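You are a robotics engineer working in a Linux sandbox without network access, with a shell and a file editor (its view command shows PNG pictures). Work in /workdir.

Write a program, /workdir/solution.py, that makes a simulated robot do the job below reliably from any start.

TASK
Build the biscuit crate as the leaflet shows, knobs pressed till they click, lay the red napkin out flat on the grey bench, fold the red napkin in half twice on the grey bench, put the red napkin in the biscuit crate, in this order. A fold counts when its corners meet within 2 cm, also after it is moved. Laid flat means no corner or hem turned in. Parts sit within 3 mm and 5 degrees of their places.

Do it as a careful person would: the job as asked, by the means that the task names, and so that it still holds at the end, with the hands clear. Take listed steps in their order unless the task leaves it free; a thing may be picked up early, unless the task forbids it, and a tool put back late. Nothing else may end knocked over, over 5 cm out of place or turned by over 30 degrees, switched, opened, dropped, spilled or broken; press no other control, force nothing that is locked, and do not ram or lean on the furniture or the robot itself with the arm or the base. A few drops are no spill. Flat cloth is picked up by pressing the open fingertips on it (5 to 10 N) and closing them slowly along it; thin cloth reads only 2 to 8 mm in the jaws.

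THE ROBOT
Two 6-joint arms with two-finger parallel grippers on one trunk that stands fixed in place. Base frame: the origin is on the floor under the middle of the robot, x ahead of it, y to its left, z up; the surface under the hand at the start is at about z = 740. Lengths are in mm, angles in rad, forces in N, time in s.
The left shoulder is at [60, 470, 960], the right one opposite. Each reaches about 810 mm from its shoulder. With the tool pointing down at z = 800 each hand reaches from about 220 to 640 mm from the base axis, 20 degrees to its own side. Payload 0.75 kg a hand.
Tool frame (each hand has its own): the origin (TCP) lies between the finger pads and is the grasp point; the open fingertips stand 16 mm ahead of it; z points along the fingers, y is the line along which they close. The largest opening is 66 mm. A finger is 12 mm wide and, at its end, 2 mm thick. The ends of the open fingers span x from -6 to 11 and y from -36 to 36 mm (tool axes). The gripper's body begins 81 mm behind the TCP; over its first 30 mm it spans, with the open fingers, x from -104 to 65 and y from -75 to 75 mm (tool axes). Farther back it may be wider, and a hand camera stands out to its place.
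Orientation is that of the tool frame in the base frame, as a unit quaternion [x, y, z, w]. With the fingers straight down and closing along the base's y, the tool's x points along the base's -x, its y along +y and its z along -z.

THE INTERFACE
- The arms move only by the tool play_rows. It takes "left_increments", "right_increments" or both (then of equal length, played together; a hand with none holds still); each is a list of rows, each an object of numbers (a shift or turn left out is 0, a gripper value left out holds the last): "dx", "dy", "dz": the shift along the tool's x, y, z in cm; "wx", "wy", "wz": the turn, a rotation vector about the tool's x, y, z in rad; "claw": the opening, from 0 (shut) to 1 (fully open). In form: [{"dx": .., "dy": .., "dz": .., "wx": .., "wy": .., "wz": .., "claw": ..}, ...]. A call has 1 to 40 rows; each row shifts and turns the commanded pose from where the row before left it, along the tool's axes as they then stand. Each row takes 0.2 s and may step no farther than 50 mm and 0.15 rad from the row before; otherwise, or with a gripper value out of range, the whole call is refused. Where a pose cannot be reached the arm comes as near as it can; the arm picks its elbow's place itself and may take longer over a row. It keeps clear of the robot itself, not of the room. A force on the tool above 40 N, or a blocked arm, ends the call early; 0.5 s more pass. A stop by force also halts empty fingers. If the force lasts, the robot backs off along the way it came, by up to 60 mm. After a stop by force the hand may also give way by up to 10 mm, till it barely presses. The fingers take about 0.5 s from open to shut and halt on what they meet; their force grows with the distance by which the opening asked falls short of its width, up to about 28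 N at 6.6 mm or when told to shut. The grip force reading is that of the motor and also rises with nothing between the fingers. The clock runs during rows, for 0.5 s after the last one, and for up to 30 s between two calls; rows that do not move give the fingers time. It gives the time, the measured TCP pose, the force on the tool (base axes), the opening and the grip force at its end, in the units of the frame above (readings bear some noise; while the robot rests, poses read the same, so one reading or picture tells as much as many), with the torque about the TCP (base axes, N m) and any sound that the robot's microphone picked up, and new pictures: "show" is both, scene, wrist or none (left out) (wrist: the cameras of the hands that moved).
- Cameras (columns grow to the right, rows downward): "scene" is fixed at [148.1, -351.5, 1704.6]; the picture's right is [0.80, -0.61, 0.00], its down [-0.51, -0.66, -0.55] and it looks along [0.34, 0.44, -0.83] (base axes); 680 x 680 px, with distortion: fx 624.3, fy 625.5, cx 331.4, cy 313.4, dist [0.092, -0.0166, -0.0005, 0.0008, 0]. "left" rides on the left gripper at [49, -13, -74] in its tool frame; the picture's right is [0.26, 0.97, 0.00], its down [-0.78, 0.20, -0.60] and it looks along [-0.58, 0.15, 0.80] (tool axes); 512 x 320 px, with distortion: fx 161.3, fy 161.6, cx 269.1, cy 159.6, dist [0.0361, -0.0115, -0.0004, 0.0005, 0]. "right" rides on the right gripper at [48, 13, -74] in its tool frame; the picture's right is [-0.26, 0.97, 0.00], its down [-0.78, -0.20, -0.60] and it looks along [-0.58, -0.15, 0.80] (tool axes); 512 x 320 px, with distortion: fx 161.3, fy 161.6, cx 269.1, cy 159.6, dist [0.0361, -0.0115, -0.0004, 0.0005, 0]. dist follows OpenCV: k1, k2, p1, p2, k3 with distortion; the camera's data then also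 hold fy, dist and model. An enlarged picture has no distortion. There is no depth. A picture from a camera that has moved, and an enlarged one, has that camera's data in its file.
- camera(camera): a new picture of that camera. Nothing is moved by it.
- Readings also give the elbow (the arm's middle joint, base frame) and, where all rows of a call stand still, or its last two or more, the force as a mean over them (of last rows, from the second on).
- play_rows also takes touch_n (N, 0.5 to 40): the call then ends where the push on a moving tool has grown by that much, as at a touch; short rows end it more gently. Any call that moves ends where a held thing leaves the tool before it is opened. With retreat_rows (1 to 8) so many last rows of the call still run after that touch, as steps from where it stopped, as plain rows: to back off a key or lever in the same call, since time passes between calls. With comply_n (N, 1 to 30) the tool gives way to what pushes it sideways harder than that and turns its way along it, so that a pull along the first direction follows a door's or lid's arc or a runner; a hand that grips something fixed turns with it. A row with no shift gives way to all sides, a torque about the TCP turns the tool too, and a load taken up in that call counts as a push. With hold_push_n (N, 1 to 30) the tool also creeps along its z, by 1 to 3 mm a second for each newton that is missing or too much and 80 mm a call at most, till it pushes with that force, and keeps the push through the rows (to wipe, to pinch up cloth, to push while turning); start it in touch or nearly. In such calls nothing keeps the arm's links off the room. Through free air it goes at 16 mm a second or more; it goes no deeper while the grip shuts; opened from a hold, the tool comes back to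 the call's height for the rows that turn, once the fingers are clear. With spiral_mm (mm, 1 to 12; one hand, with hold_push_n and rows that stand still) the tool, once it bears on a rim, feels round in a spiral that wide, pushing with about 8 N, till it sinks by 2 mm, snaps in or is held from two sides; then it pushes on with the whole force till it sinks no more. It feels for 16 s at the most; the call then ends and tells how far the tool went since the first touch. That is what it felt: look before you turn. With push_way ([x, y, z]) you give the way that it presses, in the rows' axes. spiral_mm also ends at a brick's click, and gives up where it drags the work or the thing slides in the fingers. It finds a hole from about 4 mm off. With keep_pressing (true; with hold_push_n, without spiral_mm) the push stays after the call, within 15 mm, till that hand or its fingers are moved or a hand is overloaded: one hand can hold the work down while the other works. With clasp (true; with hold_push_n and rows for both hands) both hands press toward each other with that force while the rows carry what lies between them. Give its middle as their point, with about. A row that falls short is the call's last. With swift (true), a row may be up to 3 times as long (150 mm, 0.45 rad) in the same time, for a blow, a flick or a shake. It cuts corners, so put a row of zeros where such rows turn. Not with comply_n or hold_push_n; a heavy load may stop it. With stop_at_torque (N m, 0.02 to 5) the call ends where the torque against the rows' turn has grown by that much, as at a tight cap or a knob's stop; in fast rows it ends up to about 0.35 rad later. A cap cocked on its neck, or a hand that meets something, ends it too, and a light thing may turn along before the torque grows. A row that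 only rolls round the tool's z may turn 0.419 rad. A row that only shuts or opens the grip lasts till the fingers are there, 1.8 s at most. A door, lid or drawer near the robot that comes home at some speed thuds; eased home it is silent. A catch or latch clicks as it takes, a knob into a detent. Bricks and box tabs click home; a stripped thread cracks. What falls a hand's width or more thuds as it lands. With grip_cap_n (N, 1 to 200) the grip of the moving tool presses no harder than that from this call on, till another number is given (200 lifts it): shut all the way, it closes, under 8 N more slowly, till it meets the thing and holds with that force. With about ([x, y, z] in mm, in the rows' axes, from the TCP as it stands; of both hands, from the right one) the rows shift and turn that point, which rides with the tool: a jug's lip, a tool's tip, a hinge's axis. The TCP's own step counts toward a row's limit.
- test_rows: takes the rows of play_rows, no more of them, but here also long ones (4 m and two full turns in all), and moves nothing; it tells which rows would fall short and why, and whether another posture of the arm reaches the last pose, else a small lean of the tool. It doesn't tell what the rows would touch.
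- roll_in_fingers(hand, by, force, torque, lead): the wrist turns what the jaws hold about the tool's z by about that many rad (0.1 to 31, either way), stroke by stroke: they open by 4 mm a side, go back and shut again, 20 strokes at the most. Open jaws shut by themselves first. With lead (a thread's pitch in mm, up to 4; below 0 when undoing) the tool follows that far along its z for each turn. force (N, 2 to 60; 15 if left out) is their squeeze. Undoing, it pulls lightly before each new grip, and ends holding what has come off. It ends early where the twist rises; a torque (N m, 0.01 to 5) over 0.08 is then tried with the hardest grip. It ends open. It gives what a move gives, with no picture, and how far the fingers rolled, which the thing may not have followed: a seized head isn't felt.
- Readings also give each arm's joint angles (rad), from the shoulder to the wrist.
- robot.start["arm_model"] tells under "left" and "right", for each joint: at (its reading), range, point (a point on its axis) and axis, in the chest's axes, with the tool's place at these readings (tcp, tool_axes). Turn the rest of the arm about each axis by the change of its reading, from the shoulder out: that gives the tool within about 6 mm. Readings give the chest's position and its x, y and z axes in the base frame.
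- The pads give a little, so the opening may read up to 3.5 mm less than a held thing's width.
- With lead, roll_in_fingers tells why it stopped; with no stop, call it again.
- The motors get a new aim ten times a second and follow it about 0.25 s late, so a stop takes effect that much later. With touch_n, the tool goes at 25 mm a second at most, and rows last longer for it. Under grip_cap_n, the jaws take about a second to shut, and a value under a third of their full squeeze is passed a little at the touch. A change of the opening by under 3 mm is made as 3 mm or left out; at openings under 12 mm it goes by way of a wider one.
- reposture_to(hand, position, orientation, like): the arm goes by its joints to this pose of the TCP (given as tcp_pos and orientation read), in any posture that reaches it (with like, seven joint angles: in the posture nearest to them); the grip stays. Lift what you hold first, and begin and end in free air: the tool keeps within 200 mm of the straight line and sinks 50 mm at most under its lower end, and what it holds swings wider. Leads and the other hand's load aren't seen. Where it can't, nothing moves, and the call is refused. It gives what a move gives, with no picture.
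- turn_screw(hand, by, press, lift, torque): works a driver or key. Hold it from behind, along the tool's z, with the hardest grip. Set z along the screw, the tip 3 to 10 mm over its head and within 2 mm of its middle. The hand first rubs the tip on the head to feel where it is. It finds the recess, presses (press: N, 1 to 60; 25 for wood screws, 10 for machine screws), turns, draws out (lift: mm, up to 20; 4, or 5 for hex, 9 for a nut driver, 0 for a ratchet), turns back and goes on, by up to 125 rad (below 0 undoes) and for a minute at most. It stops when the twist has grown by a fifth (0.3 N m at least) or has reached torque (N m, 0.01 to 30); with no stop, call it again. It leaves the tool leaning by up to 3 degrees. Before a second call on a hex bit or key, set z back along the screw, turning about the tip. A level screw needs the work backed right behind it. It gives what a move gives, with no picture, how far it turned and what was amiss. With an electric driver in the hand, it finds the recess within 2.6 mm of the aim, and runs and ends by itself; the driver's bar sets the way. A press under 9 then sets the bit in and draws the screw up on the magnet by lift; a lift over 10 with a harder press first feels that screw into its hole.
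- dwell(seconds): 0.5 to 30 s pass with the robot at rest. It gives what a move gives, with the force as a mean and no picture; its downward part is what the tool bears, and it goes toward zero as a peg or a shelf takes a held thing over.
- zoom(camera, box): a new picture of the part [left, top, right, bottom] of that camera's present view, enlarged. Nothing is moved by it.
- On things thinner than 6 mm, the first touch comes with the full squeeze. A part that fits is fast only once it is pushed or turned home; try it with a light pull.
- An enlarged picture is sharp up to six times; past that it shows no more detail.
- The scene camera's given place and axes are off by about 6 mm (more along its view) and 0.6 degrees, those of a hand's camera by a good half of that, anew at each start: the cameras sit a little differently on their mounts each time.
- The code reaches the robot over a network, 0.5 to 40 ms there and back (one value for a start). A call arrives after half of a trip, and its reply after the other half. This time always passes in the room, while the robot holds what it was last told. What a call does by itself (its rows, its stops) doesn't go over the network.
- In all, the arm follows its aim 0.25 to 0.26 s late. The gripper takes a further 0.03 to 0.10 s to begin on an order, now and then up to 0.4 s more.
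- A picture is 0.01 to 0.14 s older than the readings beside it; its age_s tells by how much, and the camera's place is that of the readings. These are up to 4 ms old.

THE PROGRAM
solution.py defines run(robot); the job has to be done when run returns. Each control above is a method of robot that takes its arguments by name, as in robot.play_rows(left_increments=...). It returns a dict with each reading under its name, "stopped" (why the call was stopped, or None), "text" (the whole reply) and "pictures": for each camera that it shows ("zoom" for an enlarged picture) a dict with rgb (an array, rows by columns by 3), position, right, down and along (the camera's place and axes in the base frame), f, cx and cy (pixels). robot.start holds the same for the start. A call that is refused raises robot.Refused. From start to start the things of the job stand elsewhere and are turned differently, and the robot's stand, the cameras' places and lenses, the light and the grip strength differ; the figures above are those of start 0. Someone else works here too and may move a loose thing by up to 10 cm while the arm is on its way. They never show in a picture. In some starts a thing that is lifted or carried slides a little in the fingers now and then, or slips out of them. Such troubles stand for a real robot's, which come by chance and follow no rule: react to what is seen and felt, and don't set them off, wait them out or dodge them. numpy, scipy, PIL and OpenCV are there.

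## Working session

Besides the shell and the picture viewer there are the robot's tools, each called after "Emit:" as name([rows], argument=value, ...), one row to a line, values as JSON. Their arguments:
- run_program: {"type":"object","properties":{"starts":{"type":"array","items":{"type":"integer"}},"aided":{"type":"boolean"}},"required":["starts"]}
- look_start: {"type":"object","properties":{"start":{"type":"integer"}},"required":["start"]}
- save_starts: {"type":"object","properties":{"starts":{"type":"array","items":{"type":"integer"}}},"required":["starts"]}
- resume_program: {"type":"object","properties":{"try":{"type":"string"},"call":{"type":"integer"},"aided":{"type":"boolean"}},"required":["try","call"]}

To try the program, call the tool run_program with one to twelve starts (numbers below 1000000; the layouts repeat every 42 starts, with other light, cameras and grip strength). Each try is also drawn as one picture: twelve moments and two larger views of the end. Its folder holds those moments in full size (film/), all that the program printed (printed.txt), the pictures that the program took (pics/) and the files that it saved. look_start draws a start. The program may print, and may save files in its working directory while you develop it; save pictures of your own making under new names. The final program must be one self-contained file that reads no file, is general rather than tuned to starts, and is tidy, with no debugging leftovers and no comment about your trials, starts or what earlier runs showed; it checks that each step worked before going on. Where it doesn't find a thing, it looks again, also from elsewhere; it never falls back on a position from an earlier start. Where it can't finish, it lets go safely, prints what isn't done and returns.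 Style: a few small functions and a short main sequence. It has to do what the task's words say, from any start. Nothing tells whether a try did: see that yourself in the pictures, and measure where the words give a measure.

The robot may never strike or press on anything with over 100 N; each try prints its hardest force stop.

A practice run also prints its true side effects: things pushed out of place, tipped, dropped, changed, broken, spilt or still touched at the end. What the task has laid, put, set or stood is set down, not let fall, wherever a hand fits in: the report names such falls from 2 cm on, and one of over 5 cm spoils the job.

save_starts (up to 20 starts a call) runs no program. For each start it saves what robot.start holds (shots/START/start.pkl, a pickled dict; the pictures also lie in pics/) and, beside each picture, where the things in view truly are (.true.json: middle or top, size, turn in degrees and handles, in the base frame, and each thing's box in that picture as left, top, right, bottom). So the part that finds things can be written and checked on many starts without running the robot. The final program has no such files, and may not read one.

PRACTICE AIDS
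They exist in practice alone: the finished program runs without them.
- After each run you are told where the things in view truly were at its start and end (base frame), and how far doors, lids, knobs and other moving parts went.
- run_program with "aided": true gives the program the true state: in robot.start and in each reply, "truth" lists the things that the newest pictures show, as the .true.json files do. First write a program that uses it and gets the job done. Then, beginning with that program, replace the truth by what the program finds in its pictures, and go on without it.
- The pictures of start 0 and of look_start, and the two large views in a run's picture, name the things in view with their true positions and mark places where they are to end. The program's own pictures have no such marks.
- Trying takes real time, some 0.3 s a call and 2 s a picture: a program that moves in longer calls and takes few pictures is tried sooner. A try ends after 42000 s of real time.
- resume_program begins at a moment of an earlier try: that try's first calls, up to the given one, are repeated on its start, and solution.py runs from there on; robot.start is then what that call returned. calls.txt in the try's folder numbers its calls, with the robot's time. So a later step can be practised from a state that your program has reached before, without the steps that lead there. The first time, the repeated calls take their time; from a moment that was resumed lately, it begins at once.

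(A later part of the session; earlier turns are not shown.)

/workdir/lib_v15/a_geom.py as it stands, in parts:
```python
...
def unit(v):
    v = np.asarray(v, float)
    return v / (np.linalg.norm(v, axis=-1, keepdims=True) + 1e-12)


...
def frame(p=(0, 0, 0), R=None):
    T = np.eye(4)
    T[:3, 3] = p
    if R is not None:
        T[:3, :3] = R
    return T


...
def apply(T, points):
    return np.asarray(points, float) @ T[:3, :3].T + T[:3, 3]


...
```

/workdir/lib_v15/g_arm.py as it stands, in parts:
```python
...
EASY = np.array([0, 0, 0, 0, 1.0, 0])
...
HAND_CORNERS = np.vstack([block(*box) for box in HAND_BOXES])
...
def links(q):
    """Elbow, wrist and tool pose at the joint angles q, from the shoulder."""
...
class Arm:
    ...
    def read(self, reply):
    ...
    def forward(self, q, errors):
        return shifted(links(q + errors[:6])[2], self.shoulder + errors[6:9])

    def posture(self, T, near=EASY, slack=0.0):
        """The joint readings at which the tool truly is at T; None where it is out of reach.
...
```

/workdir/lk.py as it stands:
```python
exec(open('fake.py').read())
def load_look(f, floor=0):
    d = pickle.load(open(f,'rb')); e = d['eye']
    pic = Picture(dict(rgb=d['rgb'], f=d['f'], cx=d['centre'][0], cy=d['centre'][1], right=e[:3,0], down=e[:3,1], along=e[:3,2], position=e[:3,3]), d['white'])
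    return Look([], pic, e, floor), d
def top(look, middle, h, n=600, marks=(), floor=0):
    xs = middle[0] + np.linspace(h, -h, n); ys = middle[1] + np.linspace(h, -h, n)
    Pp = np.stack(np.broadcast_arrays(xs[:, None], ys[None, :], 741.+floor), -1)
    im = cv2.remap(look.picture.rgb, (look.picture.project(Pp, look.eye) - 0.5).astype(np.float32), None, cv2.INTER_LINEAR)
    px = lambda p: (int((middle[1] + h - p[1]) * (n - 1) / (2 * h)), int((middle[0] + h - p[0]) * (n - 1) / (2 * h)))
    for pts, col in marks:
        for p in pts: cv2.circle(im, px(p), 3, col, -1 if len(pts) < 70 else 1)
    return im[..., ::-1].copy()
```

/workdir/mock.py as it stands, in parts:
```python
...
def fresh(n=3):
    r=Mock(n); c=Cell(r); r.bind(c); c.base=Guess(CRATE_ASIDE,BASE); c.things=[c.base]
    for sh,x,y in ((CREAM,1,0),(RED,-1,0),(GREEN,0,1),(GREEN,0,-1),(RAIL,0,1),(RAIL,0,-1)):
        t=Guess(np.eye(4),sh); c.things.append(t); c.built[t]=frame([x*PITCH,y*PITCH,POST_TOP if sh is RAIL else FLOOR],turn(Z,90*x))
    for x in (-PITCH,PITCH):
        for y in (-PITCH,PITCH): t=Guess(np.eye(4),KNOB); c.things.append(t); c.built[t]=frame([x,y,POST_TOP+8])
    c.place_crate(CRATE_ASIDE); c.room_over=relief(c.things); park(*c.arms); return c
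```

```bash
cd /workdir; cat mock.py | head -50; cat > t34.py <<'E'
exec(open('mock.py').read())
c=fresh(); a=c.left
def pose(p,z,x):
    z=unit(np.array(z,float)); x=unit(np.array(x)-z*(z@np.array(x))); return frame(p,np.column_stack([x,np.cross(z,x),z]))
for name,A,B in (('38',pose([421,389,905],[0,.7,-.7],[0,-.7,-.7]),pose([290,-42,905],[-.5,-.6,-.6],[-.4,-.4,.8])),
            ('34',pose([287,456,905],[-.2,.6,-.8],[0,-.8,-.6]),pose([517,-42,905],[.2,-.8,-.5],[.1,-.5,.9]))):
    for nearA in (EASY,np.array([0,0,0,2.5,-1,0]),np.array([0,0,0,-2.5,-1,0])):
        qa,qb=a.posture(A,nearA),a.posture(B)
        if qa is None: continue
        print(name,qa,qb)
        for q in np.linspace(qa,qb,11):
            T=a.forward(q,a.errors); p=apply(T,HAND_CORNERS); print('   tcp',T[:3,3],'low',p[np.argmin(p[:,2])], 'wrist',links(q)[1]+a.shoulder)
E
python3 t34.py
```

```text
exec(open('lk.py').read())
P={}; ORACLE=[None]; CLOCK=[0,0]
for _n in ('draw','draw_look','rep','nap','gaps','peek','snap','checkpoint'): globals()[_n]=lambda *a,**k:None
deg=lambda g: np.r_[g[:3], np.degrees(g[3:])]
class Mock:
    class Refused(Exception): pass
    def __init__(s, n=3):
        s.start=pickle.load(open(f'shots/{n}/start.pkl','rb')); s.t=0.0; s.w={'left':66.,'right':66.}
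    def bind(s, cell): s.cell=cell; s.T={a.side:a.aim.copy() for a in cell.arms}
    def reply(s):
        r=dict(stopped=None,text='',clock=s.t)
        for a in s.cell.arms:
            T=s.T[a.side]; q=angles(shifted(T,-a.shoulder),a.q)+lags(a.q).mean(0); T=a.told(q)
            r.update({a.side+'_tcp_pos':T[:3,3],a.side+'_orientation':Rotation.from_matrix(T[:3,:3]).as_quat(),a.side+'_joint angles':np.insert(q*a.signs,2,0),a.side+'_width':s.w[a.side],a.side+'_grasp_force':1.5,a.side+'_wrist_force':[0,0,0]})
        return r
    def play_rows(s,**k):
        for side in s.T:
            for row in k.get(side+'_increments',[]):
                s.T[side]=s.T[side]@frame(10*np.array([row['dx'],row['dy'],row['dz']]),rotation([row['wx'],row['wy'],row['wz']]))
                assert 0<=row.get('claw',0)<=1
                s.w[side]=row.get('claw',s.w[side]/66)*66 or 5
        if between_hands(*s.T.values())<3: print("HANDS CLOSE", between_hands(*s.T.values()))
        s.t+=0.5+0.2*max(len(v) for a,v in k.items() if 'incr' in a); return s.reply()
    def reposture_to(s,hand,position,orientation,like): s.T[hand]=frame(position,Rotation.from_quat(orientation).as_matrix()); s.t+=2; return s.reply()
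    def dwell(s,seconds): s.t+=seconds; return s.reply()
def fresh(n=3):
    r=Mock(n); c=Cell(r); r.bind(c); c.base=Guess(CRATE_ASIDE,BASE); c.things=[c.base]
    for sh,x,y in ((CREAM,1,0),(RED,-1,0),(GREEN,0,1),(GREEN,0,-1),(RAIL,0,1),(RAIL,0,-1)):
        t=Guess(np.eye(4),sh); c.things.append(t); c.built[t]=frame([x*PITCH,y*PITCH,POST_TOP if sh is RAIL else FLOOR],turn(Z,90*x))
    for x in (-PITCH,PITCH):
        for y in (-PITCH,PITCH): t=Guess(np.eye(4),KNOB); c.things.append(t); c.built[t]=frame([x,y,POST_TOP+8])
    c.place_crate(CRATE_ASIDE); c.room_over=relief(c.things); park(*c.arms); return c
38 [-0.55  0.41  1.75  0.65  1.49 -2.35] [-0.87  0.7   1.3  -1.    1.19 -1.26]
   tcp [421. 389. 905.] low [386.   294.95 901.46] wrist [ 421.    247.72 1046.28]
   tcp [409.52 349.9  884.95] low [441.17 254.86 891.77] wrist [ 422.06  231.03 1045.05]
   tcp [397.   307.79 868.94] low [425.69 213.36 887.39] wrist [ 422.23  214.19 1043.64]
   tcp [383.65 263.43 857.4 ] low [409.96 171.6  888.33] wrist [ 421.52  197.24 1042.07]
   tcp [369.69 217.64 850.61] low [450.25 156.86 891.01] wrist [ 419.92  180.23 1040.34]
   tcp [355.41 171.27 848.67] low [455.82 161.4  889.15] wrist [ 417.41  163.21 1038.44]
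   tcp [341.11 125.15 851.56] low [443.25 117.05 887.87] wrist [ 414.    146.23 1036.39]
   tcp [327.09  80.07 859.07] low [439.08 182.64 877.78] wrist [ 409.7   129.35 1034.19]
   tcp [313.69  36.78 870.83] low [429.38 136.86 867.65] wrist [ 404.49  112.6  1031.84]
   tcp [301.22  -4.09 886.35] low [418.84  90.91 862.85] wrist [ 398.4    96.04 1029.35]
   tcp [290. -42. 905.] low [366.18  83.13 860.83] wrist [ 391.43   79.72 1026.72]
38 [-0.55  0.41  1.75 -2.49 -1.49  0.79] [-0.87  0.7   1.3  -1.    1.19 -1.26]
   tcp [421. 389. 905.] low [386.   294.95 901.46] wrist [ 421.    247.72 1046.28]
   tcp [485.14 350.45 897.81] low [441.44 260.19 892.73] wrist [ 422.06  231.03 1045.05]
   tcp [537.95 294.5  901.94] low [438.2  251.84 895.01] wrist [ 422.23  214.19 1043.64]
   tcp [571.67 225.19 913.26] low [468.44 196.3  895.23] wrist [ 421.52  197.24 1042.07]
   tcp [581.43 149.25 926.87] low [483.17 187.13 899.92] wrist [ 419.92  180.23 1040.34]
   tcp [566.    74.99 938.15] low [477.68 126.59 901.36] wrist [ 417.41  163.21 1038.44]
   tcp [527.97  10.87 943.61] low [450.33  75.91 904.11] wrist [ 414.    146.23 1036.39]
   tcp [473.18 -35.93 941.59] low [496.   107.01 891.99] wrist [ 409.7   129.35 1034.19]
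   tcp [409.6  -60.72 932.57] low [454.76  74.24 876.38] wrist [ 404.49  112.6  1031.84]
   tcp [345.93 -62.07 919.05] low [407.89  66.7  864.37] wrist [ 398.4    96.04 1029.35]
   tcp [290. -42. 905.] low [366.18  83.13 860.83] wrist [ 391.43   79.72 1026.72]
34 [-0.46  0.03  2.25  0.46  1.39 -2.31] [-0.69  0.83  1.11 -1.14  0.59 -1.69]
   tcp [287. 456. 905.] low [333.87 367.26 908.31] wrist [ 326.18  338.45 1061.74]
   tcp [309.86 404.27 887.07] low [357.12 317.92 906.91] wrist [ 349.55  318.32 1063.02]
   tcp [333.49 349.09 873.41] low [380.77 268.17 909.43] wrist [ 371.34  297.43 1062.67]
   tcp [357.66 292.   864.46] low [404.48 219.38 915.62] wrist [ 391.43  275.95 1060.73]
   tcp [382.1  234.57 860.34] low [469.1  268.83 915.79] wrist [ 409.68  254.05 1057.26]
   tcp [406.51 178.35 860.82] low [437.48 319.93 909.9 ] wrist [ 425.98  231.89 1052.32]
   tcp [430.58 124.79 865.37] low [455.97 273.39 891.53] wrist [ 440.24  209.65 1045.99]
   tcp [453.97  75.13 873.18] low [473.11 226.9  876.53] wrist [ 452.37  187.54 1038.35]
   tcp [476.37  30.38 883.2 ] low [488.62 181.75 864.52] wrist [ 462.33  165.72 1029.51]
   tcp [497.49  -8.79 894.23] low [446.92 129.9  853.95] wrist [ 470.07  144.39 1019.55]
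   tcp [517. -42. 905.] low [458.95  86.59 845.77] wrist [ 475.56  123.75 1008.59]
34 [-0.46  0.03  2.25 -2.68 -1.39  0.83] [-0.69  0.83  1.11 -1.14  0.59 -1.69]
   tcp [287. 456. 905.] low [333.87 367.26 908.31] wrist [ 326.18  338.45 1061.74]
   tcp [366.6  430.73 898.72] low [341.29 333.98 907.73] wrist [ 349.55  318.32 1063.02]
   tcp [441.21 392.09 901.18] low [356.74 324.46 911.6 ] wrist [ 371.34  297.43 1062.67]
   tcp [505.4  341.23 910.17] low [417.49 277.31 908.8 ] wrist [ 391.43  275.95 1060.73]
   tcp [554.85 280.82 922.62] low [447.5  270.82 908.76] wrist [ 409.68  254.05 1057.26]
   tcp [586.84 214.78 935.06] low [481.15 210.77 909.93] wrist [ 425.98  231.89 1052.32]
   tcp [600.55 147.75 944.08] low [506.07 259.73 899.96] wrist [ 440.24  209.65 1045.99]
   tcp [597.09  84.57 946.84] low [517.34 199.05 884.03] wrist [ 452.37  187.54 1038.35]
   tcp [579.23  29.69 941.47] low [510.48 146.17 869.92] wrist [ 462.33  165.72 1029.51]
   tcp [550.99 -13.28 927.3 ] low [488.98 107.59 856.9 ] wrist [ 470.07  144.39 1019.55]
   tcp [517. -42. 905.] low [458.95  86.59 845.77] wrist [ 475.56  123.75 1008.59]
```

```bash
cd /workdir; ls; wc -l lib/*.py; cat lib/o_fold.py lib/p_main.py
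```

```text
exp
exp0.py
fake.py
last.sh
lastn.sh
lg.sh
lib
lib_v1
lib_v10
lib_v11
lib_v12
lib_v13
lib_v14
lib_v15
lib_v2
lib_v3
lib_v4
lib_v5
lib_v6
lib_v7
lib_v8
lib_v9
lk.py
load.py
lr.sh
mk.sh
mock.py
montage.py
pics
runs
shots
show.py
solution.py
start0
strip.py
sub.py
t1.py
t10.py
t11.py
t12.py
t13.py
t14.py
t15.py
t16.py
t17.py
t18.py
t19.py
t2.py
t20.py
t21.py
t22.py
t23.py
t24.py
t25.py
t26.py
t27.py
t28.py
t29.py
t3.py
t30.py
t31.py
t32.py
t33.py
t34.py
t4.py
t5.py
t6.py
t7.py
t8.py
t9.py
tmp
    81 lib/a_geom.py
    38 lib/base0.py
    84 lib/c_eye.py
    65 lib/d_shape.py
   122 lib/dev.py
   178 lib/e_fit.py
    35 lib/f_parts.py
   278 lib/g_arm.py
   104 lib/h_cell.py
    30 lib/i_find.py
   266 lib/j_crate.py
   318 lib/k_knobs.py
   187 lib/l_napkin.py
   292 lib/m_hold.py
   207 lib/n_flat.py
   159 lib/o_fold.py
    81 lib/p_main.py
  2525 total


# ---------------------------------------------------------------- folding the napkin and putting it in

STRIP_AT = frame(MIDDLE - 15 * Y, turn(Z, 90))     # x points from the crease to the hems
CRATE_ASIDE = frame([378, -402, BENCH], turn(Z, -3))


def neat(look, layers):
    """Whether the napkin lies as one rectangle of the size that so many layers make, with the squares of its top layer in their rows."""
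    corners, places = look.box(), look.squares(0.42)
    excess = np.sort(np.linalg.norm(corners - np.roll(corners, 1, axis=0), axis=1)) - SIDE / np.array([2, 2, layers / 2, layers / 2])
    numbers, steps = grid_of(places)
    bends = places - numbers @ steps
    regular = len(np.unique(numbers[np.linalg.norm(bends - np.median(bends, axis=0), axis=1) < 9], axis=0))
    log('NEAT', layers, excess, 'squares', len(places), 'regular', regular, np.sort(np.linalg.norm(bends - np.median(bends, axis=0), axis=1))[-6:])
    if ORACLE[0] is not None: return ORACLE[0] #D
    return regular >= 64 / layers - 2 and np.all(excess > -12) and np.all(excess < [14, 16, 20, 26])


def laid_corners(cell, layers):
    """The corners of the napkin, which has to lie flat or neatly folded."""
    look = find_napkin(cell, (450, 0), 290)
    gaps(cell.robot, 'laid%d' % layers, layers)
    if not (neat(look, layers) if layers > 1 else lies_flat(look)):
        raise Failed("the napkin is not neatly folded")
    return look.box()


def pinch_middle(cell, corners):
    """Pinches up a ridge across the middle of the flat napkin, with a hand at each end of it. False if the hands get no hold."""
    ends, stances = np.array([corners[2:].mean(0), corners[:2].mean(0)]), {}
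    across = unit(ends[0] - ends[1])
    for arm, end in zip(cell.arms, ends):
        side = side_of(arm)
        _, stances[arm], arm.inner = footing(cell, arm, end - 20 * side * across, heading(across) - 90, 44, [side], -side * np.arange(0.1, 0.65, 0.1))
        if stances[arm] is None:
            raise Failed("the napkin is out of reach")
        swing_over(arm, posed(stances[arm]), HOVER)
    nip(stances, 44, 2)
    gaps(cell.robot, 'pinched')
    return got_hold(*stances)


def lay_double(cell):
    """Lifts the ridge till both halves hang side by side, and draws them down on to the bench toward the robot."""
    starts = {arm: stance_of(arm) for arm in cell.arms}
    span = np.linalg.norm(np.subtract(*starts.values())[:2])
    lean = lambda arm, k: tipped(side_of(arm) * Y, 0.1) + tipped(-X, 0.5 * k)
    route = lambda *stops: {arm: [holding(arm, [x, side_of(arm) * span / 2, BENCH + up], 0, lean(arm, k)) for x, up, k in stops] for arm in starts}
    glide({arm: [moved(start, 140 * Z)] for arm, start in starts.items()}, 12, 0)
    glide(route((560, 190, 0)), 14, 4)
    gaps(cell.robot, 'hung')
    glide(route((545, 150, 0), (490, 110, 0.3), (430, 55, 0.7), (385, 26, 1), (350, 17, 1)), 10, 2)
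    glide({arm: [moved(stance_of(arm), [-8, 0, 3])] for arm in cell.arms}, 3, 2, 24, grip_cap_n=200)
    glide({arm: [moved(stance_of(arm), [-22, 0, 18]), moved(stance_of(arm), [-22, 0, 90])] for arm in cell.arms}, 10)
    gaps(cell.robot, 'out')


def fold_once(cell):
    for _ in range(4):
        if pinch_middle(cell, laid_corners(cell, 1)):
            return lay_double(cell)
    raise Failed("the napkin is not folded")


def turn_strip(cell, corners):
    """Turns the once folded napkin on the bench till one of its ends is toward the robot and its crease is on the right."""
    sides = corners - np.roll(corners, 1, axis=0)
    start = frame(corners.mean(0), turn(Z, wrap(heading(max(sides, key=np.linalg.norm)) + 45, 180) + 45))
    poses = [nudged(start, k * gap(start, STRIP_AT)) @ np.diag([1, 1 + 0.02 * k, 1, 1]) for k in np.linspace(0, 1, 10)]
    slide({arm: [eased(arm, np.r_[apply(T, spot)[:2], BENCH + 3, tipped(side_of(arm) * Y, 0.28), yaw + heading(T[:, 0])]) for T in poses]
           for arm, spot, yaw in ((cell.left, (-30, 120, 0), -45), (cell.right, (0, -110, 0), -90))})


def turn_over(cell, corners):
    """Takes the near end of the once folded napkin with both hands, and lays it on the far end. False if the hands get no hold."""
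    inward, inset = heading(corners[1:3].mean(0) - corners.mean(0)), P.get('side', 26) * unit(corners[3] - corners[0])
    ends = {cell.left: corners[[3, 2]] - inset, cell.right: corners[:2] + inset}
    if not scoop(cell, {arm: (end[0], inward) for arm, end in ends.items()}, P.get('depth', DEPTH), 2, {arm: -side_of(arm) for arm in ends},
                 {arm: -side_of(arm) * np.arange(0.3, 0.65, 0.1) for arm in ends}) or not got_hold(*ends):
        return False
    gaps(cell.robot, 'scooped')
    route = lambda *stops: {arm: [holding(arm, far + along * level(inward) + up * Z, inward, tipped(side_of(arm) * Y, 0.3)) for along, up in stops]
                            for arm, (_, far) in ends.items()}
    glide(route((-290, 50), (-235, 95), (-165, 115)), 10)
    gaps(cell.robot, 'apex')
    peek(ends, 'apex', 90)
    glide(route((-100, 80), (-50, 35), (-P.get('short', 30), 20)), 10, 2)
    gaps(cell.robot, 'down')
    peek(ends, 'down')
    roll_out(cell.arms, inward, 24, 32)
    gaps(cell.robot, 'out')
    return True


def fold_again(cell):
    for _ in range(5):
        corners = laid_corners(cell, 2)
        if not (in_place(corners) and np.linalg.norm(corners[3] - corners[0]) < 0.7 * SIDE):
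            turn_strip(cell, corners)
        elif turn_over(cell, corners):
            return
    raise Failed("the napkin is not folded twice")


def take_folded(cell):
    """Lifts the folded napkin by the corner where its creases meet."""
    arm = cell.right
    for _ in range(4):
        corners = laid_corners(cell, 4)
        closed = corners[P.get('m', 0)]
        inward = heading(corners.mean(0) - closed)
        if scoop(cell, {arm: (closed, inward)}, P.get('mdepth', 44), 4) and got_hold(arm):
            gaps(cell.robot, 'scooped')
            now = stance_of(arm)[:3]
            return glide({arm: [holding(arm, now + along * level(inward) + up * Z, inward) for along, up in ((20, 60), (70, 170), (70, 230))]}, 10)
    raise Failed("the folded napkin is not taken up")


def put_in(cell):
    """Draws the hanging napkin in over a corner of the crate, so that its loose corners trail as they land."""
    arm = cell.right

    def route(*stops):
        diagonal = cell.base.T @ frame(FLOOR * Z, turn(Z, 45))
        return {arm: [holding(arm, apply(diagonal, [along, 0, up]), heading(diagonal[:, 0])) for along, up in stops]}

    take_folded(cell)
    gaps(cell.robot, 'hang')
    watch_from(cell, 100)
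    find_crate(cell)
    glide(route((225, 250)), 10, 3)
    trace(cell, 'hang')
    for stop in P['route']: #D
        glide(route(stop), 8, 1); trace(cell, 'way') #D
    roll_out([arm], heading(cell.base.T[:, 0]) - 135, 4, 22, 180)
    look = look_in_crate(cell)
    gaps(cell.robot, 'in', 4, 'right')
    if not neat(look, 4):
        raise Failed("the napkin does not lie folded in the crate")


def look_in_crate(cell):
    return look_over(cell, cell.right, cell.base.T[:3, 3], 150, FLOOR + 3)


def take_out(cell):
    """Sees to it that the napkin is not in the crate."""
    for _ in range(6):
        back_off([cell.right], 180)
        look = look_in_crate(cell)
        inside = look.points[np.abs(apply(inv(cell.base.T), look.points)[:, :2]).max(1) < 110]
        if len(inside) * DOT ** 2 < 0.03 * SIDE ** 2:
            return
        spot = 0.6 * cell.base.T[:3, 3] + 0.4 * cell.chance.choice(inside)
        if pluck(cell, cell.right, spot, FLOOR + 2) and got_hold(cell.right):
            trail(cell.right, (320, 150), (500, -150))
            let_go(cell.right)


# ---------------------------------------------------------------- the job

def free_hands(cell):
    """Sets down whatever the hands hold, and takes them clear."""
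    room_over = relief(cell.things)
    for arm in cell.arms:
        for elsewhere in (False, True):
            with contextlib.suppress(Failed, cell.robot.Refused):
                if 1 < arm.width < 27 and arm.squeeze > 0.25:
                    if elsewhere:
                        arm.swing(frame([400, 330 * side_of(arm), CARRY + 25], pointing_down()))
                    spare = room_over(apply(arm.goal, hand_points(arm.width))) - 26
                    glide({arm: [at_height(arm, stance_of(arm)[2] - BENCH - max(spare, 0))]}, 10)
                break
        with contextlib.suppress(Failed, cell.robot.Refused):
            any(arm.play([arm.goal] * 3, max(arm.width, 36), grip_cap_n=200) for _ in range(2))
            back_off([arm], 170)
    for arm in cell.arms:
        with contextlib.suppress(Failed, cell.robot.Refused):
            park(arm)


def persist(cell, step, tries, undo=None):
    """Does a step. After a failure it frees the hands, undoes what is in the way, and begins the step anew."""
    for attempt in range(tries):
        try:
            if attempt and undo:
                undo(cell)
            return step(cell)
        except (Failed, cell.robot.Refused) as reason:
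            log('RETRY', step.__name__, reason)
            if attempt == tries - 1 or not cell.has_time():
                raise
            free_hands(cell)


def build_crate(cell):
    parts = survey(cell)
    for arm in cell.arms:
        calibrate(cell, arm, cell.base)
        park(arm)
    persist(cell, put_aside, 3)
    move_crate(cell, cell.left, CRATE_AT, 9)
    build_walls(cell, parts)
    checkpoint(cell, 'walls')
    if persist(cell, fit_knobs, 3):
        print("Not done: a knob is on its peg but was not heard to click.")


def make_room(cell):
    """Moves the crate from between the hands to the right."""
    put_aside(cell)
    move_crate(cell, cell.right, CRATE_ASIDE, 13)


def stow_napkin(cell):
    lay_flat(cell)
    checkpoint(cell, 'flat')
    fold_once(cell)
    checkpoint(cell, 'once')
    fold_again(cell)
    checkpoint(cell, 'twice')
    put_in(cell)


def run(robot):
    robot = Spy(robot) #D
    cell = Cell(robot)
    try:
        build_crate(cell)
        checkpoint(cell, 'built')
        persist(cell, make_room, 3)
        checkpoint(cell, 'room')
        persist(cell, stow_napkin, 30, take_out)
        log('DONE')
    except (Failed, robot.Refused) as reason:
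        print(f"Not done: {reason}.")
        log('FAILED', reason)
    free_hands(cell)
```

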